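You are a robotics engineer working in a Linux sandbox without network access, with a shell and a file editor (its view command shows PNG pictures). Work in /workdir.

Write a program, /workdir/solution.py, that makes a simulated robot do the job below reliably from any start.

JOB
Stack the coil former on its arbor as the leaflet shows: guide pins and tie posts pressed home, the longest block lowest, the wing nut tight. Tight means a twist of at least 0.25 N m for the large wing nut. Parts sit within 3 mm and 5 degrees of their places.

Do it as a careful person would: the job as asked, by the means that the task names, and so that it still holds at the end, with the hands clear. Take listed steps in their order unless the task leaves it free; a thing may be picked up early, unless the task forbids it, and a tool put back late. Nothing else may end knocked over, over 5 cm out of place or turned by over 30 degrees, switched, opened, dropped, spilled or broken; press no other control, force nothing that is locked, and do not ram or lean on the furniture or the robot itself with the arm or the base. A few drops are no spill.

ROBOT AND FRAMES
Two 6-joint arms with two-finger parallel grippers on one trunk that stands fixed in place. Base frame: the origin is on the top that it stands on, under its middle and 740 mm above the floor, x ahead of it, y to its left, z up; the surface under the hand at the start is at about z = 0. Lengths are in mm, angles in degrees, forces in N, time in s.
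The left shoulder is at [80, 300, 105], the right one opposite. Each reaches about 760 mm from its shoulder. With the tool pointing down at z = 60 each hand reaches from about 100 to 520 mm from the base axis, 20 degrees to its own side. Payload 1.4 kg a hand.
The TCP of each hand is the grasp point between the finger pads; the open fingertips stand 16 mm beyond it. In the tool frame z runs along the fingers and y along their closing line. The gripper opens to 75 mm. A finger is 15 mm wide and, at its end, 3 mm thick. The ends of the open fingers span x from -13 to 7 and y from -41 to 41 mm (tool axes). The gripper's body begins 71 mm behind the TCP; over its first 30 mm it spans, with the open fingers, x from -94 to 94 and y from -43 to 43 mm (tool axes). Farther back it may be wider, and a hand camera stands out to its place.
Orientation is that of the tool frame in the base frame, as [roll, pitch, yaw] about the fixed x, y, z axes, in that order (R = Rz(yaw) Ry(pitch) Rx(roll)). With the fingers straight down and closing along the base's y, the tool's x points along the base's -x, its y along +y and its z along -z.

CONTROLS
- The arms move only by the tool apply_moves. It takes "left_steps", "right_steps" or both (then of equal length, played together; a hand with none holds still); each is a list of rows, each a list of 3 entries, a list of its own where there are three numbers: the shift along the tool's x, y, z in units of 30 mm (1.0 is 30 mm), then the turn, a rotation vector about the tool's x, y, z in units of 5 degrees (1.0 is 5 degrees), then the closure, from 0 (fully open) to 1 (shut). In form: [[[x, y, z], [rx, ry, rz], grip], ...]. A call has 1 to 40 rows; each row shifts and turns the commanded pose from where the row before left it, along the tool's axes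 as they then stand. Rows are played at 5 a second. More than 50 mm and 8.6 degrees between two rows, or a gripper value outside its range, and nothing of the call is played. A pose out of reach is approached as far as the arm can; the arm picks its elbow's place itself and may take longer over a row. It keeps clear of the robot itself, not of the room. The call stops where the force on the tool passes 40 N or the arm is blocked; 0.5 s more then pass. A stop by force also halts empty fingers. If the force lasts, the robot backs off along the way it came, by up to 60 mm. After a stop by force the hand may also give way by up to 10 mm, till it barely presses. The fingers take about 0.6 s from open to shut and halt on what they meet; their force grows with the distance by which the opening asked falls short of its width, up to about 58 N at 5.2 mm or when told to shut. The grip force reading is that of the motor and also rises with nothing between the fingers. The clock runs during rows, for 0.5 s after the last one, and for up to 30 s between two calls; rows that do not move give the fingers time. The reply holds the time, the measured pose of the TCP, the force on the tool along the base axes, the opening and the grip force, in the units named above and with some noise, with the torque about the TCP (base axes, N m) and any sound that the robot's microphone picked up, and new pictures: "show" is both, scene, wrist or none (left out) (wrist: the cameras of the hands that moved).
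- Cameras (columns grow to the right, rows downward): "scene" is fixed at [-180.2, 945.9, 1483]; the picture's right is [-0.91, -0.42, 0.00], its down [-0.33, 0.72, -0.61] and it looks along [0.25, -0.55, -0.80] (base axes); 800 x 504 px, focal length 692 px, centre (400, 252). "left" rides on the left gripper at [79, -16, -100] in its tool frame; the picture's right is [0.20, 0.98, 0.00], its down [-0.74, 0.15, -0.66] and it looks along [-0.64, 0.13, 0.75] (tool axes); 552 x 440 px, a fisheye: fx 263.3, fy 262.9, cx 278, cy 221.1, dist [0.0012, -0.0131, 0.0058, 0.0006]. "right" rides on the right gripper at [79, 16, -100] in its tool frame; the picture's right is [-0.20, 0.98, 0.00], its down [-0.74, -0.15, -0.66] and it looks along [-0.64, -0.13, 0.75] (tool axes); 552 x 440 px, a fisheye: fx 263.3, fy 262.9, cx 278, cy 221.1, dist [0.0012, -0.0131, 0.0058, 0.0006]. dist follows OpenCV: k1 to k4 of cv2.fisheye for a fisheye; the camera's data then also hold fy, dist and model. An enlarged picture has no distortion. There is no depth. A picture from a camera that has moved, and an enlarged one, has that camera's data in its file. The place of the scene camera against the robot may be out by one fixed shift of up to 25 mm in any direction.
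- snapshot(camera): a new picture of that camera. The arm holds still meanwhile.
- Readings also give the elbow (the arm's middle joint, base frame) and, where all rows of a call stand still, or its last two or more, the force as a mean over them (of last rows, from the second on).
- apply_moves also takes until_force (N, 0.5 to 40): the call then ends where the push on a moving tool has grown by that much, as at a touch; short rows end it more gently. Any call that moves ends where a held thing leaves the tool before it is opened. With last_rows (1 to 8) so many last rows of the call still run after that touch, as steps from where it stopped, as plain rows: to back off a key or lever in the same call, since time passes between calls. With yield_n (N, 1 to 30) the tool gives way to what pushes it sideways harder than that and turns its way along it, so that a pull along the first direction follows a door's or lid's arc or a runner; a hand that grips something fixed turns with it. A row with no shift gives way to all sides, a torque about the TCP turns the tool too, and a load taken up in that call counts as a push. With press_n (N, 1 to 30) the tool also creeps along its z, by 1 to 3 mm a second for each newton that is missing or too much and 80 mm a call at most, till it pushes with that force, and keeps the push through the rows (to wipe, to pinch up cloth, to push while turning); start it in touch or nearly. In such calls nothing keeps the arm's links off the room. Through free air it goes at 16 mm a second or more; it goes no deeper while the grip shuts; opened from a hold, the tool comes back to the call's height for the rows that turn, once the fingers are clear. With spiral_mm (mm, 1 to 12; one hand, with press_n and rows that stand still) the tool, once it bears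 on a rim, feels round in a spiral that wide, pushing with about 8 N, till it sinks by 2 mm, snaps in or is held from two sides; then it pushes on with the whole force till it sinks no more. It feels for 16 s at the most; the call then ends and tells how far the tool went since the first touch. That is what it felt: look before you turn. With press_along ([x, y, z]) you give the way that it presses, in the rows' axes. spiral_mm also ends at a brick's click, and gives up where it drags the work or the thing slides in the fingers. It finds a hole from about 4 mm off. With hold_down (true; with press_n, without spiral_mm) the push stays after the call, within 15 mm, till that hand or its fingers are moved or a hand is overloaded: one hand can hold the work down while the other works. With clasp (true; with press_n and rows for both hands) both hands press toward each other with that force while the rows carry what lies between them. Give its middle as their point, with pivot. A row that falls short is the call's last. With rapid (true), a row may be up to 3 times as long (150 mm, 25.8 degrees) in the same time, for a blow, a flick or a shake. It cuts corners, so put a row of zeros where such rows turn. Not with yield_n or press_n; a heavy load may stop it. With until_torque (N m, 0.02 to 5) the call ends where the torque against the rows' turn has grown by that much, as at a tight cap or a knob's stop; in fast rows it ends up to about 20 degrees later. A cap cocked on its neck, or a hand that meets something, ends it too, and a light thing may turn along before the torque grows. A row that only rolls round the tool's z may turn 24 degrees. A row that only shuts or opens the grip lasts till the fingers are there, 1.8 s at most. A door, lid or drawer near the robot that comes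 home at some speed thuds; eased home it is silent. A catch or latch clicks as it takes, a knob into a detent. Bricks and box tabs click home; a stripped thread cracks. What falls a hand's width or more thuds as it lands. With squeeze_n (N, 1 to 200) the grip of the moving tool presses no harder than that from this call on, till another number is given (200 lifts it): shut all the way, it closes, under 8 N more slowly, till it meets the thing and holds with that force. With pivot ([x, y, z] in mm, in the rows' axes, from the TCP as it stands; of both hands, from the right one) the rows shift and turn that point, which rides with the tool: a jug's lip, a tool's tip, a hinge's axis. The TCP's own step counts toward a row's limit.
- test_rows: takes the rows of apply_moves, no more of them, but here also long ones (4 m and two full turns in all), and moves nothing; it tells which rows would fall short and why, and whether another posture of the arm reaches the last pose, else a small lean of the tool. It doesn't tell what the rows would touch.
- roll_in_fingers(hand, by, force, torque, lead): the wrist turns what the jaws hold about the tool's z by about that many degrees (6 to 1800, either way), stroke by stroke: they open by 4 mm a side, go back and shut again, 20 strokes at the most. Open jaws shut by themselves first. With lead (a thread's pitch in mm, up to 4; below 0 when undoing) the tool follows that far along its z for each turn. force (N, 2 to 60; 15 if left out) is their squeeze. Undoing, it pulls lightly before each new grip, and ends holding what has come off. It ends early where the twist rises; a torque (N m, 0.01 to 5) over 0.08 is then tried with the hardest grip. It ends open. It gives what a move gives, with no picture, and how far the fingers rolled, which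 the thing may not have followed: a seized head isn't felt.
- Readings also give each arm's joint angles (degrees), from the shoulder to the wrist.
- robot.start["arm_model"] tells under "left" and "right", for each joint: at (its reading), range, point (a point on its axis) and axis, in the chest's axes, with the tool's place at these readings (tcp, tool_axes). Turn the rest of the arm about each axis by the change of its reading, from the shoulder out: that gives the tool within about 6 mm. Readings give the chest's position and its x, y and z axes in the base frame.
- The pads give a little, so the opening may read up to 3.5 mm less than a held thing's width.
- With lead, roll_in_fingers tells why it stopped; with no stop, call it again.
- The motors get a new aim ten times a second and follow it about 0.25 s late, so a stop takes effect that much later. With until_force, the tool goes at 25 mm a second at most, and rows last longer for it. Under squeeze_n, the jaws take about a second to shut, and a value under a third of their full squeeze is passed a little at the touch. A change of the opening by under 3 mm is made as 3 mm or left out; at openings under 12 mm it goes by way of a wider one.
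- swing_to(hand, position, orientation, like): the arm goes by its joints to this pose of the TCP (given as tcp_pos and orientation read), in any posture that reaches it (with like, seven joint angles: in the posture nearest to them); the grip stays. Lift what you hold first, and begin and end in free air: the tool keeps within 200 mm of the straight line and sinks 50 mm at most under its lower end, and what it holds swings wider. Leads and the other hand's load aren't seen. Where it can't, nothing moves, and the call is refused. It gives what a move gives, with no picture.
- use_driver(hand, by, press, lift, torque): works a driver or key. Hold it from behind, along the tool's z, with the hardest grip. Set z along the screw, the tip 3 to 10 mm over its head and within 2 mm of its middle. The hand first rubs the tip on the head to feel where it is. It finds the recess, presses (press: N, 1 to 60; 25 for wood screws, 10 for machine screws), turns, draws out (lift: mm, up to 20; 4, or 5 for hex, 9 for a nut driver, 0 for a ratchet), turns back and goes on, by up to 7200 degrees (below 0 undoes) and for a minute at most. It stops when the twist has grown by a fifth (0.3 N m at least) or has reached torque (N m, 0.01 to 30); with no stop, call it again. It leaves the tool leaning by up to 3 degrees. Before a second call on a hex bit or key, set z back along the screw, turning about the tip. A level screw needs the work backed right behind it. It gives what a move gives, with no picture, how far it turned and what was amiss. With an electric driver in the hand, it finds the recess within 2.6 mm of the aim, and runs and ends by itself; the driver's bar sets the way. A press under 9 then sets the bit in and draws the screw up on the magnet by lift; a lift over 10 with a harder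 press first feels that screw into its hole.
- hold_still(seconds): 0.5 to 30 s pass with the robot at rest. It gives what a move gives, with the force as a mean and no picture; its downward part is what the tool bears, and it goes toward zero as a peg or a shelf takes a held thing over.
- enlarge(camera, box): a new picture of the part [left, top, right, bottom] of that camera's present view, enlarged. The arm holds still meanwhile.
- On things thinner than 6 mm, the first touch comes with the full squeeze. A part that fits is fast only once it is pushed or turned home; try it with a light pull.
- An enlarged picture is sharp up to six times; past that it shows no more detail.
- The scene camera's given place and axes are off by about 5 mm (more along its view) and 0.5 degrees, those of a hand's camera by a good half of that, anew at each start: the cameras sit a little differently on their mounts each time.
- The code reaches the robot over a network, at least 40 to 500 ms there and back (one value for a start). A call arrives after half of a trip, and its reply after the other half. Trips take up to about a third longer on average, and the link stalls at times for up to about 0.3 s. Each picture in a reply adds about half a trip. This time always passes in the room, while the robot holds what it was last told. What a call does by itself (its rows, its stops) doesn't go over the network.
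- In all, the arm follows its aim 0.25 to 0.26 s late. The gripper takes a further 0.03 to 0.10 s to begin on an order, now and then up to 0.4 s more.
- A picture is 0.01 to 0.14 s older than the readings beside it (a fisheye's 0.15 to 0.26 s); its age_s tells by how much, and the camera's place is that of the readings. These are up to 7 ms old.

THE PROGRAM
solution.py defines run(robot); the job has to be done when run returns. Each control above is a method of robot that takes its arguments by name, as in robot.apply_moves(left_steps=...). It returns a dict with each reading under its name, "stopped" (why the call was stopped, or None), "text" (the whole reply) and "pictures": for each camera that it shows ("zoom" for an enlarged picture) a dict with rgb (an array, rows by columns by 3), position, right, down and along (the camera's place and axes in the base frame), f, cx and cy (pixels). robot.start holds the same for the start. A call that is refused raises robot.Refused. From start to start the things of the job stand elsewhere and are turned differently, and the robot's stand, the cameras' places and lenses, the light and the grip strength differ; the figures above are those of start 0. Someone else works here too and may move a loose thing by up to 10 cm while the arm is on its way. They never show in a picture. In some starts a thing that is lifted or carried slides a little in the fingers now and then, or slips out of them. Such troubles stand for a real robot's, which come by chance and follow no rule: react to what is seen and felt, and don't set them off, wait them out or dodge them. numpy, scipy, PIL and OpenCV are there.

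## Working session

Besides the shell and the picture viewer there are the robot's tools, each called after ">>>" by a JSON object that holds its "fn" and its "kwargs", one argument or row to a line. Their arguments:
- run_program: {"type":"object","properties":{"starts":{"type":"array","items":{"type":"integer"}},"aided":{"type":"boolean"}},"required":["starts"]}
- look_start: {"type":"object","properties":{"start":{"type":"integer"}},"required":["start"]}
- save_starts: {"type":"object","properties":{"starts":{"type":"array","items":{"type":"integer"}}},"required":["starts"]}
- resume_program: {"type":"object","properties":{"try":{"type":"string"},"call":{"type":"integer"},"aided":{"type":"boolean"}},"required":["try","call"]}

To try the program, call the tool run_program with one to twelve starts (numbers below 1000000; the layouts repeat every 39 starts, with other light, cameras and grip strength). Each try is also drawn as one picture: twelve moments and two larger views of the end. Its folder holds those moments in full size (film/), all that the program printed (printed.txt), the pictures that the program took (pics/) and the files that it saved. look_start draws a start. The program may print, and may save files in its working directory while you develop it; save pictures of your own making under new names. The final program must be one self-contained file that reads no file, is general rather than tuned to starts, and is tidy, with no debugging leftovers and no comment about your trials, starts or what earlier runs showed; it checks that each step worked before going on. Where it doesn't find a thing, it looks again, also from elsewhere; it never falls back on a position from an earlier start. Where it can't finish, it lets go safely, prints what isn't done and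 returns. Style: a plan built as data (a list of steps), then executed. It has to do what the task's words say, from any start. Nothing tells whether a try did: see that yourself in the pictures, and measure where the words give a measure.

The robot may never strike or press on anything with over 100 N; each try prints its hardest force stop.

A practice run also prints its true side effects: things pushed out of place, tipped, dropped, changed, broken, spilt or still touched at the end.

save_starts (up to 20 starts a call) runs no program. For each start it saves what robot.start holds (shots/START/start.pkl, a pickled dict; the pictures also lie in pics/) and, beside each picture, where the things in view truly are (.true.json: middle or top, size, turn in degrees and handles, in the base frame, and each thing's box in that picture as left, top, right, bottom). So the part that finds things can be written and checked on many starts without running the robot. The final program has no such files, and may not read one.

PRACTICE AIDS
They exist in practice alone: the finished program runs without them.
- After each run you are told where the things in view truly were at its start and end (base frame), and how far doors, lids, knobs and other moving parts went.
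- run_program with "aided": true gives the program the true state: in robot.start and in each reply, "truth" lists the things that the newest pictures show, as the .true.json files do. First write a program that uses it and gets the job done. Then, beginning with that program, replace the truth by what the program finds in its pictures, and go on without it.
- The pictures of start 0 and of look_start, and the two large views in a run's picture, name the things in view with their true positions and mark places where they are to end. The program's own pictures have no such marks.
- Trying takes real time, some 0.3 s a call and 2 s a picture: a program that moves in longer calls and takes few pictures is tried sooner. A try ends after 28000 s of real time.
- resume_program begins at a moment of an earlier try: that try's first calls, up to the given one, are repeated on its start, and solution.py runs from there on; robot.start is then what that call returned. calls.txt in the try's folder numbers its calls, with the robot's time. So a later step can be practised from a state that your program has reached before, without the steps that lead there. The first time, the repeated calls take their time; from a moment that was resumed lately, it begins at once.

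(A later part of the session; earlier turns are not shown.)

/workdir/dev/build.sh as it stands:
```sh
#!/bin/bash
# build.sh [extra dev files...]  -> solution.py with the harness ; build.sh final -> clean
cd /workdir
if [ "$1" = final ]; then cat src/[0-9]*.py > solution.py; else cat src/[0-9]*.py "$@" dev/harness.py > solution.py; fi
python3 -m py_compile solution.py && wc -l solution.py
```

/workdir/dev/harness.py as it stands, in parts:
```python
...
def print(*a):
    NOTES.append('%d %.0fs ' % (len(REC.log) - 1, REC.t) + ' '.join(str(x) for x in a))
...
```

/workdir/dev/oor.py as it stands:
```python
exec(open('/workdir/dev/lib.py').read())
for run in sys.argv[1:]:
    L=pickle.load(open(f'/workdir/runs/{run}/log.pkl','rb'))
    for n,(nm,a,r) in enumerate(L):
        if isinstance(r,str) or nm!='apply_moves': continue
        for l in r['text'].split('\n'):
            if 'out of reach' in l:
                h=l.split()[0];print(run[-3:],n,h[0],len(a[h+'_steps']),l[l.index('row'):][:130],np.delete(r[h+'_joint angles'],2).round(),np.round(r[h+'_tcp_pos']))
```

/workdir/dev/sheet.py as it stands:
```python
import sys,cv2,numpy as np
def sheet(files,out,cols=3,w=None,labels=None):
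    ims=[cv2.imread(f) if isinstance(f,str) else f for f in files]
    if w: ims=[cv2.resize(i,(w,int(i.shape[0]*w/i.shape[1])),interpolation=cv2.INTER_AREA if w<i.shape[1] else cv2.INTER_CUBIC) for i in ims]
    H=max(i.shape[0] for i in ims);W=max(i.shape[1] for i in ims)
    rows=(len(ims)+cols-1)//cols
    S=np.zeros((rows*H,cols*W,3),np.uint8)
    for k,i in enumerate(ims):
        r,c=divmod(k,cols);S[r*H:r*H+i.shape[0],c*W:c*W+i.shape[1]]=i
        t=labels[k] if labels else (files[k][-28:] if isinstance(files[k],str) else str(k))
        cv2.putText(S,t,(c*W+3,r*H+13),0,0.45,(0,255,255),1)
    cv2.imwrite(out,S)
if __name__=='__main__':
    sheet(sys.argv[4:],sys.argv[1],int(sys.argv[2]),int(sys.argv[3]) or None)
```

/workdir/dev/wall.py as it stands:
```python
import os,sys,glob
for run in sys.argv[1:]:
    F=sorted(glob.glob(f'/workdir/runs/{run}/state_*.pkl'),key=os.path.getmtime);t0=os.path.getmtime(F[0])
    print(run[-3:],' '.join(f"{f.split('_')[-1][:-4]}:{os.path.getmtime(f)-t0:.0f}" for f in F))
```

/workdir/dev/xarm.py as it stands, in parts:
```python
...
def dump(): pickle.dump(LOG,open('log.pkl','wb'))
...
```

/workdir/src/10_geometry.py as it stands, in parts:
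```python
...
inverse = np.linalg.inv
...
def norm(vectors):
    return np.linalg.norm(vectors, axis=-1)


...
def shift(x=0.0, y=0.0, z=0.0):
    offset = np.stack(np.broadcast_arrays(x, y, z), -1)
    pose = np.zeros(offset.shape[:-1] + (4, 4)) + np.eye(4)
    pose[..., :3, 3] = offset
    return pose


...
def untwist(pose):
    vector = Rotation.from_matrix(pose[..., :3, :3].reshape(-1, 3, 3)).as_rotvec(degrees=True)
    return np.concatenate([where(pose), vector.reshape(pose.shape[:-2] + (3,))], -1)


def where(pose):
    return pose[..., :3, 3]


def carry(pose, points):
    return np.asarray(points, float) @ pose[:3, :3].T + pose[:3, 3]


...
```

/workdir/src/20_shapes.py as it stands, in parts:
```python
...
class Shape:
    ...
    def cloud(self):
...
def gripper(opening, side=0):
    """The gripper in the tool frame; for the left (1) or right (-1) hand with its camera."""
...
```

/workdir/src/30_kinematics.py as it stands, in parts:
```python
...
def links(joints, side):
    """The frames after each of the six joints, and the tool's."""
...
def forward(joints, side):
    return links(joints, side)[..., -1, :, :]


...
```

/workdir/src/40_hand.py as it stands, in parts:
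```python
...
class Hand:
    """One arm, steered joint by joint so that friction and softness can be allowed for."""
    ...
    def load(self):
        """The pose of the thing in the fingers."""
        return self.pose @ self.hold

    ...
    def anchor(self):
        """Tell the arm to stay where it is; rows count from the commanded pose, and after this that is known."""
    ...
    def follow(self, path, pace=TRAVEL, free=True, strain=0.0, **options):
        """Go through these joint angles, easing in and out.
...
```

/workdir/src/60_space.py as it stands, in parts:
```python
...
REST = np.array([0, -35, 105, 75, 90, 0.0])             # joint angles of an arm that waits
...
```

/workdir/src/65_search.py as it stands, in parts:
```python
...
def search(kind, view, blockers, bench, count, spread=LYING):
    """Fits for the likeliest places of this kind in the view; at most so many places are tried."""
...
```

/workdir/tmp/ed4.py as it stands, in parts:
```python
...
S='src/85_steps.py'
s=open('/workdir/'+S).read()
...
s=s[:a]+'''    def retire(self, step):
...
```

```bash
cd /workdir; cat > dev/tb.py <<'E'
"""time breakdown: tb.py RUN a b"""
import pickle,sys
run,a,b=sys.argv[1],int(sys.argv[2]),int(sys.argv[3])
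L=pickle.load(open(f'/workdir/runs/{run}/log.pkl','rb'));N={}
for l in open(f'/workdir/runs/{run}/notes.txt'):
    p=l.split(' ',2)
    if p[0].isdigit() and len(p)>2: N.setdefault(int(p[0]),[]).append(p[2].strip()[:90])
t=0
for n,(nm,k,r) in enumerate(L[:b+1]):
    if isinstance(r,str): continue
    t1=r.get('t',t)
    if n>=a:
        rows=k.get('left_steps') or k.get('right_steps') or []
        print(n,nm[:7],'L' if 'left_steps' in k else 'R' if 'right_steps' in k else k.get('camera','')[:1],len(rows),f'{t1-t:.1f} extra {t1-t-(len(rows)*.2+.5 if rows else 0):.1f}',' | '.join(N.get(n,[])))
    t=t1
E
grep MARK runs/024_start191/notes.txt | tr '\n' ';'; echo; python3 dev/tb.py 024_start191 $(grep "MARK 10" runs/024_start191/notes.txt | cut -d' ' -f1) $(grep "MARK 11" runs/024_start191/notes.txt | cut -d' ' -f1); python3 dev/wall.py 024_start191 024_start192
```

```text
61 160s MARK 0;91 225s MARK 1;121 293s MARK c;121 293s MARK 2;169 390s MARK 3;218 488s MARK 4;262 575s MARK 5;299 645s MARK 6;336 715s MARK 7;385 819s MARK 8;446 947s MARK 9;483 1017s MARK 10;522 1092s MARK 11;562 1170s MARK 12;601 1247s MARK 13;634 1325s MARK 14;667 1401s MARK 15;937 2255s MARK 16;
483 enlarge r 0 0.0 extra 0.0 seated 0.97 [-0.2 -0.4 55.6  0.1  0.2 -0.1] | MARK 10 | choose plate left 9 lean 40 [-6.  0. 15.] at [481. 209.  16.]
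484 apply_m R 17 6.5 extra 2.6 
485 apply_m L 4 1.7 extra 0.4 
486 apply_m L 14 3.7 extra 0.4 
487 enlarge l 0 0.0 extra 0.0 again 0.9 [-5.8  7.  -1.6  0.5  0.1  0.5]
488 apply_m L 7 2.8 extra 0.9 
489 apply_m L 8 2.4 extra 0.3 
490 apply_m L 4 1.9 extra 0.6 
491 apply_m L 9 2.6 extra 0.3 
492 enlarge l 0 0.0 extra 0.0 load 0.74 [ 0.6  0.2 -0.6 -0.1  0.1  0.2] w 54.9 | placing 15 low 68
493 apply_m L 23 6.4 extra 1.3 
494 apply_m R 4 1.8 extra 0.5 
495 apply_m R 10 2.9 extra 0.4 
496 enlarge l 0 0.0 extra 0.0 
497 enlarge r 0 0.0 extra 0.0 load 0.8 [ 0.  -0.6 -0.1  0.4  0.2 -0.3] w 54.9 at [ -1.8  -0.8 144.9  -0.2   0.2  -0.3] F
498 apply_m L 6 3.5 extra 1.8 
499 apply_m L 6 2.1 extra 0.4 
500 enlarge l 0 0.0 extra 0.0 
501 enlarge r 0 0.0 extra 0.0 load 0.73 [-0.1  0.6  0.1 -0.1 -0.1  0.4] w 54.9 at [ -1.    1.1 122.4   0.6  -0.1  -0.2] 
502 apply_m L 7 3.6 extra 1.7 
503 enlarge l 0 0.0 extra 0.0 
504 enlarge r 0 0.0 extra 0.0 load 0.74 [-0.1  0.2 -0.  -0.  -0.  -0.4] w 54.9 at [ -1.1   1.1 120.6   0.9  -0.6   0.2]  | rub 3
505 apply_m L 40 10.3 extra 1.8 
506 apply_m L 3 1.4 extra 0.3 
507 apply_m L 6 2.0 extra 0.3 
508 enlarge l 0 0.0 extra 0.0 
509 enlarge r 0 0.0 extra 0.0 load 0.61 [-0.6 -0.6  1.5  0.4 -0.3  0.8] w 54.9 at [ -0.6  -0.1 100.8  -0.6   0.9  -1.1] 
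510 apply_m L 5 3.3 extra 1.8 
511 apply_m L 6 2.1 extra 0.4 
512 enlarge l 0 0.0 extra 0.0 
513 enlarge r 0 0.0 extra 0.0 load 0.65 [ 0.1  0.7 -0.7 -0.3  0.1 -0.3] w 54.9 at [ -0.9   0.2 101.9   0.3  -0.1   0.2] 
514 apply_m L 7 3.7 extra 1.8 
515 enlarge l 0 0.0 extra 0.0 
516 enlarge r 0 0.0 extra 0.0 load 0.62 [ 0.1  0.1 -0.1 -0.   0.1 -0.3] w 54.9 at [-0.6  0.3 89.8 -0.3  0.3  0.5] F 0.57
517 apply_m L 6 3.4 extra 1.7 
518 apply_m L 6 2.1 extra 0.4 
519 apply_m L 4 2.0 extra 0.7 
520 apply_m L 10 3.0 extra 0.5 
521 enlarge l 0 0.0 extra 0.0 
522 enlarge r 0 0.0 extra 0.0 seated 0.83 [-0.4  0.2 67.6  0.  -0.4 -0.3] | MARK 11 | choose white block right -2 lean 35 [ 5. -0. 19.] at [ 527. -387.    5.]
191 0:0 1:119 c:225 2:226 3:407 4:596 5:848 6:984 7:1207 8:1439 9:2183 10:2425 11:2907 12:3414 13:4085 14:5182 15:6037 16:7088
192 0:0 1:85 c:178 2:231 3:403 4:519 5:783 6:995 7:1341 8:1656 9:2061 10:2263 11:2857 12:3580 13:3804 14:4408
```

```bash
cd /workdir; python3 dev/oor.py 024_start185 024_start187 024_start188 024_start190 024_start191 024_start192 024_start193 024_start194 024_start195 2>&1 | cut -c1-260 | awk '!s[$1 $NF]++' | head -40; ls runs | tr '\n' ' '
```

```text
185 141 l 21 row 18 (row 18: the arm would meet the robot's body; short by 7.0 mm and 3.0 degrees) [-29. -35. 144.  43.  63. -33.] [256. 346.  72.]
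185 144 l 5 row 1 (row 1: the arm would meet the robot's body; short by 4.0 mm and 2.0 degrees) [-29. -35. 144.  43.  63. -33.] [256. 348.  73.]
185 238 l 16 row 13 (row 13: the arm would meet the robot's body; short by 17.0 mm and 4.0 degrees) [-31. -40. 145.  41.  64. -30.] [259. 358.  88.]
185 352 l 16 row 13 (row 13: the arm would meet the robot's body; short by 17.0 mm and 4.0 degrees) [-31. -41. 145.  41.  64. -30.] [259. 358.  90.]
185 355 l 5 row 1 (row 1: the arm would meet the robot's body; short by 9.0 mm and 2.0 degrees) [-31. -40. 145.  41.  64. -30.] [260. 358.  87.]
185 454 l 6 row 2 (row 2: the arm would meet the robot's body; short by 3.0 mm and 2.0 degrees) [-26. -36. 145.  43.  66. -33.] [256. 345.  71.]
185 460 l 5 row 2 (row 2: the arm would meet the robot's body; short by 5.0 mm and 3.0 degrees) [-26. -36. 145.  42.  66. -32.] [256. 346.  70.]
185 463 l 6 row 3 (row 3: the arm would meet the robot's body; short by 3.0 mm and 2.0 degrees) [-27. -34. 145.  43.  68. -30.] [253. 350.  66.]
185 471 l 7 row 4 (row 4: the arm would meet the robot's body; short by 7.0 mm and 0.0 degrees) [-25. -29. 143.  43.  73. -26.] [250. 356.  54.]
191 705 l 22 row 20 (row 20: the arm would meet the other arm; short by 4.0 mm and 1.0 degrees) [ 51.  20.  54.  77.  83. -77.] [353. -29. 260.]
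192 526 l 23 row 21 (row 21: the arm can't take that pose from this posture; short by 10.0 mm and 2.0 degrees) [ 46.  46.  18.  82.  65. -35.] [379. -95. 232.]
192 656 l 31 row 28 (row 28: the arm would meet the robot's body; short by 5.0 mm and 4.0 degrees) [109. -24. 148.  62. 121. -67.] [137. 152.  67.]
192 661 l 7 row 1 (row 1: the arm would meet the robot's body; short by 4.0 mm and 0.0 degrees) [107. -23. 147.  62. 118. -73.] [136. 156.  60.]
192 679 l 7 row 1 (row 1: the arm would meet the robot's body; short by 5.0 mm and 1.0 degrees) [107. -23. 147.  62. 118. -73.] [136. 154.  59.]
193 419 r 7 row 2 (row 2: the arm would meet the robot's body; short by 4.0 mm and 0.0 degrees) [104. -29. 141.  70. 120. 102.] [  71. -151.   58.]
193 423 r 7 row 2 (row 2: the arm would meet the robot's body; short by 3.0 mm and 1.0 degrees) [104. -28. 142.  68. 120. 102.] [  71. -149.   54.]
193 428 r 7 row 2 (row 2: the arm would meet the robot's body; short by 6.0 mm and 1.0 degrees) [104. -28. 140.  71. 119. 102.] [  69. -151.   60.]
193 432 r 7 row 3 (row 3: the arm would meet the robot's body; short by 9.0 mm and 1.0 degrees) [104. -27. 141.  69. 119. 102.] [  69. -149.   56.]
193 437 r 7 row 3 (row 3: the arm would meet the robot's body; short by 10.0 mm and 1.0 degrees) [109. -25. 140.  70. 119. 108.] [  54. -148.   55.]
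193 442 r 7 row 3 (row 3: the arm would meet the robot's body; short by 8.0 mm and 0.0 degrees) [103. -28. 141.  67. 115. 101.] [  57. -146.   53.]
193 452 r 7 row 2 (row 2: the arm would meet the robot's body; short by 7.0 mm and 1.0 degrees) [103. -28. 140.  71. 120. 102.] [  71. -153.   62.]
193 455 r 5 row 2 (row 2: the arm would meet the robot's body; short by 4.0 mm and 3.0 degrees) [105. -27. 140.  72. 121. 104.] [  71. -154.   61.]
194 686 l 20 row 16 (row 16: the arm would meet the other arm; short by 13.0 mm and 2.0 degrees) [ 69.  40.  66.  39. 106.  16.] [ 284. -196.   74.]
194 689 l 6 row 1 (row 1: the arm would meet the other arm; short by 9.0 mm and 2.0 degrees) [ 70.  40.  66.  38. 107.  16.] [ 284. -197.   76.]
194 695 l 6 row 1 (row 1: the arm would meet the other arm; short by 11.0 mm and 1.0 degrees) [ 70.  40.  67.  38. 107.  17.] [ 283. -197.   73.]
002_start1 004_start12 005_start12 006_start12 006_start51 006_start90 007_start10 007_start12 007_start22 007_start47 007_start7 007_start8 008_start12 009_start24 009_start3 010_start117 010_start118 010_start119 010_start120 010_start121 010_start122 010_start123 010_start124 010_start125 010_start126 010_start127 010_start128 011_start129 011_start130 011_start131 011_start132 012_start129 013_start132 013_start133 013_start134 013_start135 014_start134 014_start135 015_start134 016_start134 017_start134 018_start134 019_start134 020_start136 020_start137 020_start138 020_start139 021_start136 021_start137 021_start138 021_start139 022_start156 022_start157 022_start158 022_start159 022_start160 022_start161 022_start162 022_start163 022_start164 022_start165 022_start166 022_start167 023_start168 023_start169 023_start170 023_start171 023_start172 023_start173 023_start174 023_start179 023_start180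 023_start181 023_start183 023_start184 024_start185 024_start186 024_start187 024_start188 024_start189 024_start190 024_start191 024_start192 024_start193 024_start194 024_start195 
```

```bash
cd /workdir; cp -r src src_024; cat > dev/harness.py <<'E'

# ---- dev harness (not part of the final program)
import pickle, time, traceback, builtins, os
np.set_printoptions(precision=2, suppress=True, linewidth=200)
WALL_LIMIT = globals().get('WALL_LIMIT', 1500)
class TimeUp(BaseException): pass
class Recorder:
    def __init__(s, robot):
        s._r = robot; s.Refused = robot.Refused; s.start = robot.start; s.log = [('start', {}, s.slim(robot.start))]; s.t = robot.start['t']; s.t0 = time.time()
    def slim(s, r):
        r = dict(r); r['pictures'] = {k: {a: b for a, b in p.items() if a != 'rgb'} for k, p in (r.get('pictures') or {}).items()}
        r['wall'] = time.time()
        return r
    def __getattr__(s, name):
        def call(**k):
            if time.time() - s.t0 > WALL_LIMIT or os.path.exists('/workdir/tmp/STOP'): raise TimeUp()
            try: r = getattr(s._r, name)(**k)
            except s.Refused as e:
                s.log.append((name, k, 'REFUSED ' + str(e))); print('REFUSED', name, e); raise
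            s.log.append((name, k, s.slim(r))); s.t = r.get('t', s.t)
            if r.get('stopped'): print('STOPPED', r['stopped'][:90])
            if r.get('heard'): print('HEARD', r['heard'])
            if len(s.log) % 50 == 0: pickle.dump(s.log, open('log.pkl', 'wb'))
            return r
        return call
NOTES = []
def print(*a):
    NOTES.append('%d %.0fs ' % (len(REC.log) - 1, REC.t) + ' '.join(str(x) for x in a))
    with open('notes.txt', 'a') as f: f.write(NOTES[-1] + '\n')
_run = run
def run(robot):
    global REC
    REC = Recorder(robot); t0 = time.time(); c0 = time.process_time()
    try: _run(REC)
    except TimeUp: print('TIME UP')
    except Exception: print(traceback.format_exc()); builtins.print('CRASH')
    finally:
        pickle.dump(REC.log, open('log.pkl', 'wb'))
        builtins.print(NOTES[-1][:160] if NOTES else '', '| setbacks', sum('Setback' in n for n in NOTES), '| wall', round(time.time() - t0), 'cpu', round(time.process_time() - c0))
E
cat > tmp/probe.py <<'E'
def run(robot):
    H=[Hand(robot,'left'),Hand(robot,'right')]
    for h in H: h.anchor();h.follow([REST])
    rng=np.random.default_rng(int(abs(robot.start['left_tcp_pos'][0])*1000));OUT=[]
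    def probe(h,way,tag):
        poses=forward([h.aim]+list(way),h.side);steps=untwist(inverse(poses[:-1])@poses[1:])
        rows=[[(s[:3]/30).tolist(),(s[3:]/5).tolist(),0.] for s in steps]
        try: r=robot.test_rows(**{h.name+'_steps':rows})
        except robot.Refused: return
        OUT.append((tag,h.side,np.array(way),H[h is H[0]].joints,r['text']))
    t0=time.time()
    while time.time()-t0<150:
        h=H[len(OUT)%2]
        # folded toward the own shoulder
        goal=np.array([rng.uniform(-60,130),rng.uniform(-50,0),170,rng.uniform(20,85),rng.uniform(50,130),rng.uniform(-110,110)])
        mid=goal.copy();mid[2]=115
        probe(h,[*np.linspace(h.aim,mid,7)[1:],*np.linspace(mid,goal,34)[1:]],'own')
        if rng.random()<.5:
            # toward the other arm, or the mast
            goal=np.array([110,rng.uniform(0,50),rng.uniform(40,100),rng.uniform(20,85),rng.uniform(60,120),rng.uniform(-110,110)])
            mid=goal.copy();mid[0]=45
            probe(h,[*np.linspace(h.aim,mid,7)[1:],*np.linspace(mid,goal,34)[1:]],'other')
    pickle.dump(OUT,open('probe.pkl','wb'));print(len(OUT))
E
dev/build.sh tmp/probe.py
```

```text
2042 solution.py
```

>>> {"fn": "run_program", "kwargs": {
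  "starts": [134]
}}

```text
start 134: the program ran to its end; ended at 93 s after 671 calls; force stops 0; side effects: none; picture: runs/025_start134/film.png
truly, at the start (base frame, mm): cheek plate middle [364.0, 351.0, 17.0], turned -1.0 degrees; red former block middle [483.0, -78.0, 6.0], turned 5.0 degrees; cheek plate middle [362.0, 263.0, 17.0], turned -1.0 degrees; yellow former block middle [530.0, -286.0, 6.0], turned 20.0 degrees; cheek plate middle [360.0, 176.0, 17.0], turned -1.0 degrees; green former block middle [387.0, -208.0, 6.0], turned 67.0 degrees; cheek plate middle [504.0, 348.0, 17.0], turned -1.0 degrees; blue former block middle [166.0, -182.0, 6.0], turned 104.0 degrees; cheek plate middle [502.0, 260.0, 17.0], turned -1.0 degrees; white former block middle [281.0, -264.0, 6.0], turned -114.0 degrees; cheek plate middle [500.0, 172.0, 17.0], turned -1.0 degrees; guide pin middle [453.0, -175.0, 59.0], turned -85.0 degrees; guide pin middle [503.0, -171.0, 59.0], turned -85.0 degrees; brass tie post middle [259.0, 67.0, 7.0], turned -47.0 degrees; brass tie post middle [236.0, 208.0, 7.0], turned -159.0 degrees; large wing nut middle [188.0, 26.0, 11.0], turned 145.0 degrees
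truly, at the end (base frame, mm): cheek plate middle [364.0, 351.0, 17.0], turned -1.0 degrees; red former block middle [483.0, -78.0, 6.0], turned 5.0 degrees; cheek plate middle [362.0, 263.0, 17.0], turned -1.0 degrees; yellow former block middle [530.0, -286.0, 6.0], turned 20.0 degrees; cheek plate middle [360.0, 176.0, 17.0], turned -1.0 degrees; green former block middle [387.0, -208.0, 6.0], turned 67.0 degrees; cheek plate middle [504.0, 348.0, 17.0], turned -1.0 degrees; blue former block middle [166.0, -182.0, 6.0], turned 104.0 degrees; cheek plate middle [502.0, 260.0, 17.0], turned -1.0 degrees; white former block middle [281.0, -264.0, 6.0], turned -114.0 degrees; cheek plate middle [500.0, 172.0, 17.0], turned -1.0 degrees; guide pin middle [453.0, -175.0, 59.0], turned -85.0 degrees; guide pin middle [503.0, -171.0, 59.0], turned -85.0 degrees; brass tie post middle [259.0, 67.0, 7.0], turned -47.0 degrees; brass tie post middle [236.0, 208.0, 7.0], turned -159.0 degrees; ribbed plate rest middle [432.0, 262.0, 7.0], turned -91.0 degrees
671 7s 667 | setbacks 0 | wall 153 cpu 2
```

```bash
cd /workdir; export OMP_NUM_THREADS=1; cat > tmp/pa.py <<'E'
exec(open('/workdir/dev/lib.py').read())
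D=pickle.load(open('runs/025_start134/probe.pkl','rb'))
for d in D[:4]: print(d[0],d[4][:400])
import collections
B=[]
for tag,side,way,oth,text in D:
    m=re.search(r'row (\d+): ([^;]*); short by ([\d.]+)',text)
    if m: B.append((tag,side,way[int(m[1])-1],m[2],float(m[3]),way[:int(m[1])-1],oth))
    else: B.append((tag,side,None,'ok',0,way,oth))
print(collections.Counter((b[0],b[3]) for b in B))
pickle.dump(B,open('tmp/B.pkl','wb'))
E
python3 tmp/pa.py
```

```text
own left hand would fall short: row 6, 7, 8, 9, 10, 11, 12, 13, 14, 15, 16, 17, 18, 19, 20, 21, 22, 23, 24, 25, 26, 27, 28, 29, 30, 31, 32, 33, 34, 35, 36, 37, 38, 39 (row 6: the arm would meet the robot's body; short by 58.0 mm and 17.0 degrees; no clear posture reaches the last pose from here)
other left hand would fall short: row 28, 29, 30, 31, 32, 33, 34, 35, 36, 37, 38, 39 (row 28: the arm would meet the robot's body; short by 8.0 mm and 1.0 degrees; no clear posture reaches the last pose from here)
own left hand would fall short: row 17, 18, 19, 20, 21, 22, 23, 24, 25, 26, 27, 28, 29, 30, 31, 32, 33, 34, 35, 36, 37, 38, 39 (row 17: the arm would meet the robot's body; short by 4.0 mm and 1.0 degrees; no clear posture reaches the last pose from here; it does with the tool turned by [19.0, -18.0, 15.0] degrees about the base axes)
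other left hand would fall short: row 28, 29, 30, 31, 32, 33, 34, 35, 36, 37, 38, 39 (row 28: the arm would meet the robot's body; short by 16.0 mm and 2.0 degrees; no clear posture reaches the last pose from here; it does with the tool turned by [7.0, 13.0, -2.0] degrees about the base axes)
Counter({('own', "the arm would meet the robot's body"): 402, ('other', "the arm would meet the robot's body"): 135, ('other', 'the arm would meet the other arm'): 59, ('own', 'ok'): 39, ('other', 'ok'): 32})
```

```bash
cd /workdir; export OMP_NUM_THREADS=1; cat > tmp/pa.py <<'E'
exec(open('/workdir/dev/lib.py').read())
D=pickle.load(open('runs/025_start134/probe.pkl','rb'))
B=[]
for tag,side,way,oth,text in D:
    m=re.search(r'row (\d+): ([^;]*); short by ([\d.]+)',text)
    if m:
        k=int(m[1]);d=norm(where(forward(way[k],side))-where(forward(way[k-1],side)))
        if k>0: B.append((tag,side,way[k]-(way[k]-way[k-1])*min(1,float(m[3])/d),m[2],float(m[3]),way[:k],oth))
    else: B.append((tag,side,None,'ok',0,way,oth))
pickle.dump(B,open('tmp/B.pkl','wb'))
im=np.full((900,1500,3),255,np.uint8)
for tag,side,q,why,sh,ok,oth in B:
    if q is None or sh>15 or 'body' not in why: continue
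    T=forward(q,side);F=links(q,side)
    for p,c in ((where(T),(0,0,255)),(where(F[4]),(255,0,0)),(where(F[3]),(0,160,0))):
        p=p*[1,side,1]
        cv2.circle(im,(int(600-p[1]),int(500-p[0])),2,c,-1)
        cv2.circle(im,(int(900+p[0]),int(420-p[2])),2,c,-1) if p[1]<300 else cv2.circle(im,(int(960+math.hypot(p[0]-60,p[1]-300)),int(850-p[2])),2,c,-1)
for p in((0,0),(60,300)): cv2.circle(im,(600-p[1],500-p[0]),6,(0,0,0),1)
cv2.circle(im,(960,420-105),6,(0,0,0),1);cv2.circle(im,(960,850-105),6,(0,0,0),1)
cv2.imwrite('tmp/s.png',im)
E
python3 tmp/pa.py
```

```text
Traceback (most recent call last):
  File "/workdir/tmp/pa.py", line 7, in <module>
    k=int(m[1]);d=norm(where(forward(way[k],side))-where(forward(way[k-1],side)))
                                     ~~~^^^
IndexError: index 39 is out of bounds for axis 0 with size 39
```

View /workdir/tmp/s.png

```text
The path /workdir/tmp/s.png does not exist. Please provide a valid path.
```

```bash
cd /workdir; export OMP_NUM_THREADS=1; sed -i 's/k=int(m\[1\]);/k=int(m[1])-1;/' tmp/pa.py; python3 tmp/pa.py
```

```text
(no output)
```

View /workdir/tmp/s.png

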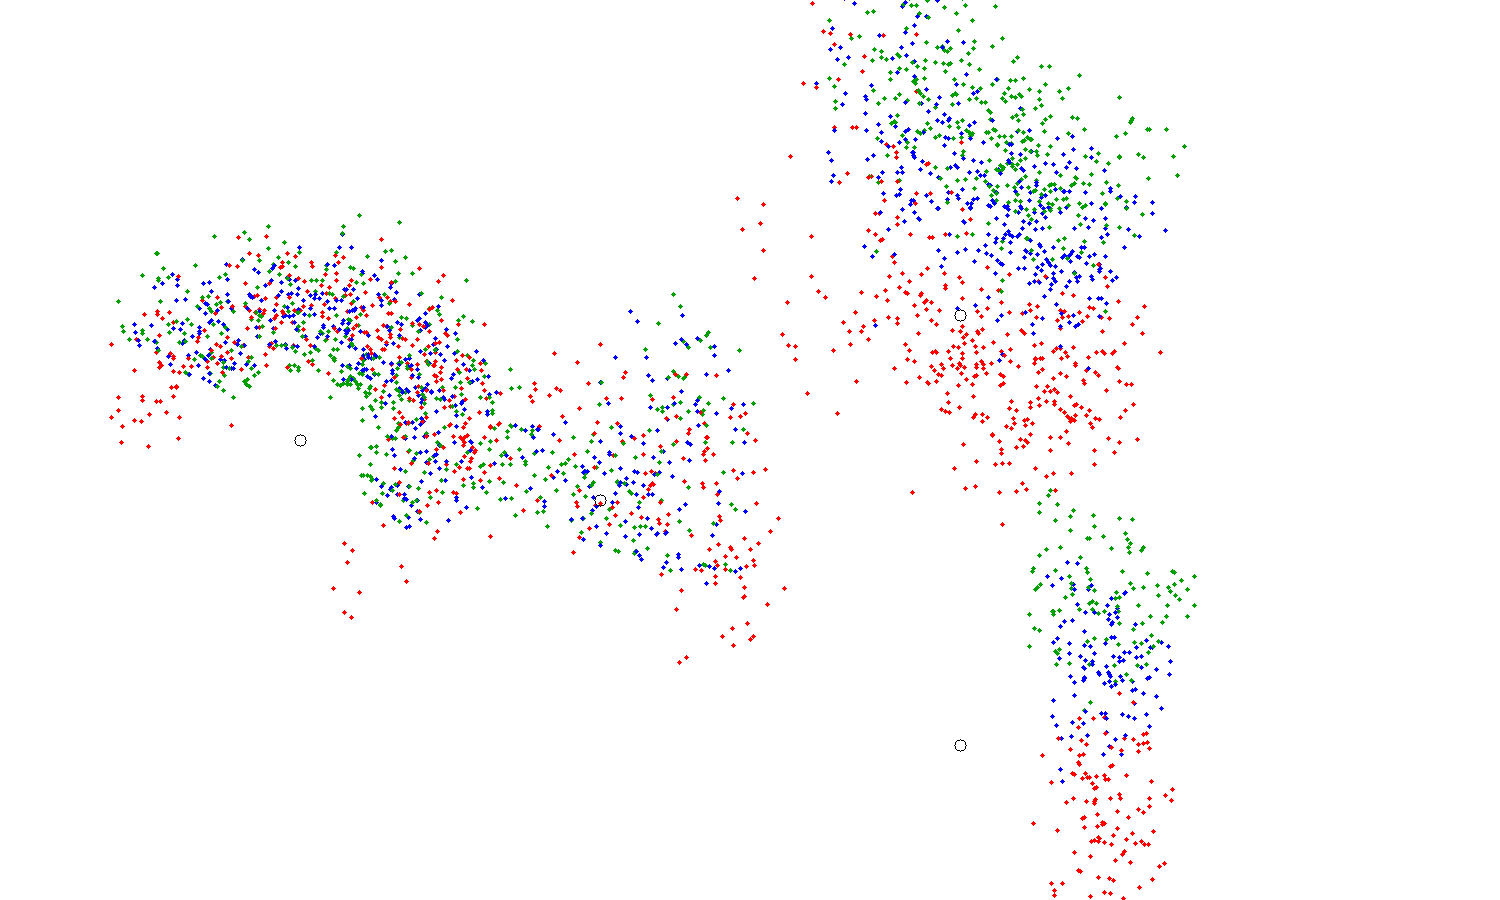

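```bash
cd /workdir; export OMP_NUM_THREADS=1; cat > tmp/pb.py <<'E'
exec(open('/workdir/dev/lib.py').read())
B=pickle.load(open('tmp/B.pkl','rb'))
from scipy.optimize import least_squares
own=[(b[1],b[2]) for b in B if b[2] is not None and b[4]<12 and 'body' in b[3] and b[0]=='own' and b[2][0]<80]
print(len(own))
for side,q in own[:45]:
    T=forward(q,side);S=gripper(75,side);P=carry(T,S.cloud)
    col=where(shift(60,300*side,np.arange(0,106,5)));D=cdist(P,col);i,j=np.unravel_index(D.argmin(),D.shape)
    F=links(q,side);up=where(F[1]@shift(z=np.arange(0,265,5)));D2=cdist(P,up);i2,j2=np.unravel_index(D2.argmin(),D2.shape)
    ax=where(T@shift(-44,0,np.arange(-165,-60,5)));ax0=where(T@shift(0,0,np.arange(-165,1,5)))
    print(side,q.round(),'col',D.min().round(),S.cloud[i].round(),col[j,2],'upper',D2.min().round(),S.cloud[i2].round(),j2*5,'ax',cdist(ax,col).min().round(),cdist(ax0,col).min().round(),cdist(ax,up).min().round(),'z',T[2,3].round())
E
python3 tmp/pb.py
```

```text
229
-1 [  6. -24. 149.  60.  99.  84.] col 70.0 [ -2. -62. -58.] 75.0 upper 54.0 [-10. -61. -71.] 0 ax 135.0 125.0 116.0 z 13.0
1 [-35.  -4. 160.  33. 116. -67.] col 77.0 [-26. -60. -71.] 20.0 upper 86.0 [ -11.  -31. -151.] 0 ax 137.0 135.0 124.0 z -31.0
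1 [ 70. -36. 148.  49. 107. -26.] col 58.0 [  92.  -31. -109.] 105.0 upper 49.0 [  92.  -31. -119.] 25 ax 169.0 133.0 150.0 z 56.0
-1 [ 10. -40. 160.  51.  56. -82.] col 53.0 [ 10.  62. -71.] 50.0 upper 55.0 [ -0.  44. -94.] 0 ax 113.0 107.0 94.0 z 2.0
-1 [ 64. -45. 163.  29.  54. -52.] col 86.0 [  72.   31. -119.] 50.0 upper 72.0 [ -11.   31. -170.] 0 ax 133.0 114.0 116.0 z 23.0
-1 [ 28. -31. 161.  53. 114. -78.] col 50.0 [-58.  58. -71.] 50.0 upper 52.0 [-46.  44. -94.] 0 ax 106.0 113.0 86.0 z 12.0
-1 [ 58. -12. 144.  58.  59.  51.] col 94.0 [ 10. -62. -71.] 105.0 upper 78.0 [ 10. -62. -71.] 0 ax 168.0 157.0 149.0 z 53.0
1 [-47. -37. 155.  47. 105.  97.] col 93.0 [-34.  60. -71.] 75.0 upper 79.0 [-42.  59. -71.] 0 ax 140.0 149.0 121.0 z 17.0
1 [-24. -19. 135.  68. 127.  29.] col 46.0 [104.  -1. -86.] 105.0 upper 27.0 [104.  -1. -86.] 15 ax 184.0 140.0 166.0 z 83.0
-1 [ -1. -37. 135.  81.  81. -94.] col 70.0 [-21.  49. -28.] 105.0 upper 52.0 [-21.  49. -28.] 0 ax 130.0 119.0 113.0 z 95.0
-1 [-44. -47. 156.  54.  76. -81.] col 65.0 [ -2.  62. -71.] 75.0 upper 53.0 [-10.  61. -71.] 0 ax 121.0 118.0 103.0 z 26.0
-1 [ 43. -43. 150.  56.  63. -64.] col 69.0 [ 10.  62. -71.] 100.0 upper 51.0 [ 10.  62. -71.] 0 ax 143.0 121.0 125.0 z 48.0
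-1 [ 54. -26. 138.  60. 101.  13.] col 43.0 [104.   1. -86.] 105.0 upper 27.0 [104.   1. -86.] 15 ax 180.0 136.0 160.0 z 62.0
1 [-43. -46. 155.  48. 120.  55.] col 77.0 [ 11.  44. -94.] 105.0 upper 58.0 [ 11.  44. -94.] 0 ax 138.0 112.0 121.0 z 39.0
-1 [  9.  -3. 154.  52.  91. -84.] col 49.0 [-32.  46. -21.] 0.0 upper 63.0 [-26.  60. -71.] 0 ax 108.0 98.0 113.0 z -33.0
-1 [ 73.  -8. 163.  38. 129.  87.] col 46.0 [ 10. -62. -71.] 10.0 upper 74.0 [ -29.  -31. -153.] 0 ax 123.0 107.0 106.0 z -54.0
-1 [ 63. -38. 136.  80. 101. -53.] col 63.0 [  2.  54. -38.] 105.0 upper 49.0 [ -9.  50. -29.] 0 ax 132.0 111.0 115.0 z 109.0
1 [ 53. -45. 152.  30. 104. -10.] col 58.0 [ 104.  -31. -119.] 85.0 upper 43.0 [ 104.  -31. -119.] 0 ax 180.0 137.0 165.0 z 76.0
-1 [ 71. -15. 135.  65.  70.  21.] col 102.0 [  80.  -24. -106.] 105.0 upper 69.0 [  80.  -24. -106.] 60 ax 181.0 146.0 162.0 z 68.0
-1 [ 68. -12. 137.  68.  87. 104.] col 98.0 [-89. -56. -56.] 105.0 upper 78.0 [-73. -57. -56.] 0 ax 160.0 164.0 140.0 z 35.0
-1 [ 20. -35. 164.  25. 102.  42.] col 75.0 [  80.  -24. -124.] 50.0 upper 69.0 [ -11.  -31. -170.] 0 ax 133.0 106.0 114.0 z -23.0
-1 [  6. -21. 145.  68. 112. 104.] col 71.0 [-18. -61. -57.] 90.0 upper 53.0 [-30. -60. -61.] 0 ax 133.0 124.0 114.0 z 23.0
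1 [-35. -46. 138.  77.  88.  12.] col 64.0 [  9.  38. -23.] 105.0 upper 28.0 [  80.   24. -106.] 85 ax 127.0 79.0 110.0 z 95.0
-1 [ 37. -49. 147.  62. 117. -94.] col 78.0 [-93.  56. -71.] 105.0 upper 58.0 [-93.  56. -71.] 0 ax 141.0 162.0 124.0 z 116.0
-1 [ 53. -42. 133.  68. 121.   1.] col 54.0 [104.  31. -86.] 105.0 upper 30.0 [104.  31. -86.] 45 ax 189.0 148.0 174.0 z 142.0
-1 [ 12.  -7. 135.  58.  91.  -1.] col 59.0 [104.   1. -86.] 105.0 upper 37.0 [104.   1. -86.] 15 ax 200.0 149.0 180.0 z 29.0
1 [ 20. -19. 138.  60. 102.  13.] col 44.0 [104.  -1. -86.] 105.0 upper 27.0 [104.  -1. -86.] 15 ax 180.0 136.0 160.0 z 48.0
1 [-46. -22. 136.  83.  61.  81.] col 72.0 [-93.  56. -56.] 105.0 upper 54.0 [-93.  56. -56.] 5 ax 140.0 158.0 123.0 z 118.0
1 [ 45. -13. 144.  59.  65.  66.] col 98.0 [-10.  61. -71.] 105.0 upper 80.0 [-26.  60. -71.] 0 ax 159.0 159.0 141.0 z 45.0
1 [ -2. -49. 153.  60. 127. -92.] col 72.0 [-93. -56. -71.] 90.0 upper 54.0 [-93. -56. -71.] 0 ax 127.0 148.0 110.0 z 106.0
-1 [ 78. -32. 145.  59.  88.  83.] col 93.0 [-26. -60. -71.] 105.0 upper 73.0 [-26. -60. -71.] 0 ax 153.0 155.0 134.0 z 51.0
1 [ 30.  -0. 144.  78.  51.  43.] col 68.0 [-50.  58. -57.] 90.0 upper 52.0 [-41.  59. -69.] 0 ax 127.0 133.0 111.0 z 90.0
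-1 [-13. -18. 134.  84.  98. -85.] col 71.0 [-32.  46. -21.] 105.0 upper 53.0 [-40.  49. -32.] 5 ax 128.0 119.0 109.0 z 86.0
-1 [-57. -40. 135.  83.  92. 108.] col 69.0 [-67. -54. -50.] 105.0 upper 54.0 [-40. -49. -32.] 0 ax 125.0 127.0 108.0 z 105.0
1 [ 68. -40. 136.  56.  61. -22.] col 54.0 [104. -31. -86.] 105.0 upper 39.0 [104. -27. -86.] 5 ax 205.0 162.0 189.0 z 122.0
1 [ 12. -11. 132.  70.  61. -28.] col 62.0 [104. -20. -86.] 105.0 upper 27.0 [104. -31. -86.] 50 ax 188.0 142.0 169.0 z 72.0
1 [ 12. -42. 134.  69. 118.  -5.] col 59.0 [104. -31. -86.] 105.0 upper 29.0 [104. -31. -96.] 65 ax 178.0 138.0 162.0 z 132.0
1 [ 56. -35. 148.  53.  68.  44.] col 82.0 [ 10.  62. -71.] 100.0 upper 63.0 [ 10.  62. -71.] 0 ax 157.0 135.0 138.0 z 62.0
-1 [-54. -36. 153.  52. 112.  86.] col 83.0 [ 10. -62. -71.] 70.0 upper 68.0 [-10. -61. -71.] 0 ax 142.0 139.0 122.0 z 22.0
1 [ 24.  -7. 140.  67.  66.  57.] col 88.0 [ -2.  62. -58.] 105.0 upper 72.0 [-18.  61. -57.] 0 ax 153.0 148.0 136.0 z 54.0
1 [-37. -29. 138.  61.  96.   9.] col 44.0 [104.  -1. -86.] 105.0 upper 27.0 [104.  -1. -86.] 20 ax 180.0 136.0 161.0 z 70.0
1 [ 40. -14. 154.  45.  65.  18.] col 43.0 [  80.   24. -124.] 105.0 upper 33.0 [  80.   24. -124.] 10 ax 150.0 112.0 130.0 z -2.0
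-1 [ 70. -30. 149.  65. 118. -56.] col 66.0 [-10.  61. -71.] 105.0 upper 51.0 [-26.  60. -71.] 0 ax 130.0 128.0 111.0 z 68.0
-1 [ 26. -11. 132.  85. 112.  86.] col 62.0 [  7. -40.  16.] 75.0 upper 47.0 [  9. -48. -23.] 0 ax 147.0 104.0 128.0 z 71.0
-1 [ 59. -33. 158.  36.  95.  36.] col 67.0 [  80.  -24. -124.] 85.0 upper 58.0 [  69.  -22. -125.] 0 ax 149.0 117.0 131.0 z -3.0
```

```bash
cd /workdir; export OMP_NUM_THREADS=1; cat > tmp/pb.py <<'E'
exec(open('/workdir/dev/lib.py').read())
B=pickle.load(open('tmp/B.pkl','rb'))
own=[(b[1],b[2]) for b in B if b[2] is not None and b[4]<12 and 'body' in b[3] and b[0]=='own' and b[2][0]<90]
# the shoulder point in the tool frame
im=np.full((700,1400,3),255,np.uint8)
for side,q in own:
    T=forward(q,side);F=links(q,side)
    p=carry(inverse(T),where(F[1]))
    z=p[2];c=(0,0,255) if z>-30 else (0,160,0) if z>-70 else (255,0,0) if z>-120 else (0,0,0)
    cv2.circle(im,(int(350+700*(side<0)+1.5*p[0]),int(350-1.5*p[1])),4 if q[0]>20 else 2,c,-1)
for side in(1,-1):
    for p in gripper(75,side).cloud: cv2.circle(im,(int(350+700*(side<0)+1.5*p[0]),int(350-1.5*p[1])),1,(150,150,150),-1)
cv2.imwrite('tmp/s.png',im)
E
python3 tmp/pb.py
```

```text
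(no output)
```

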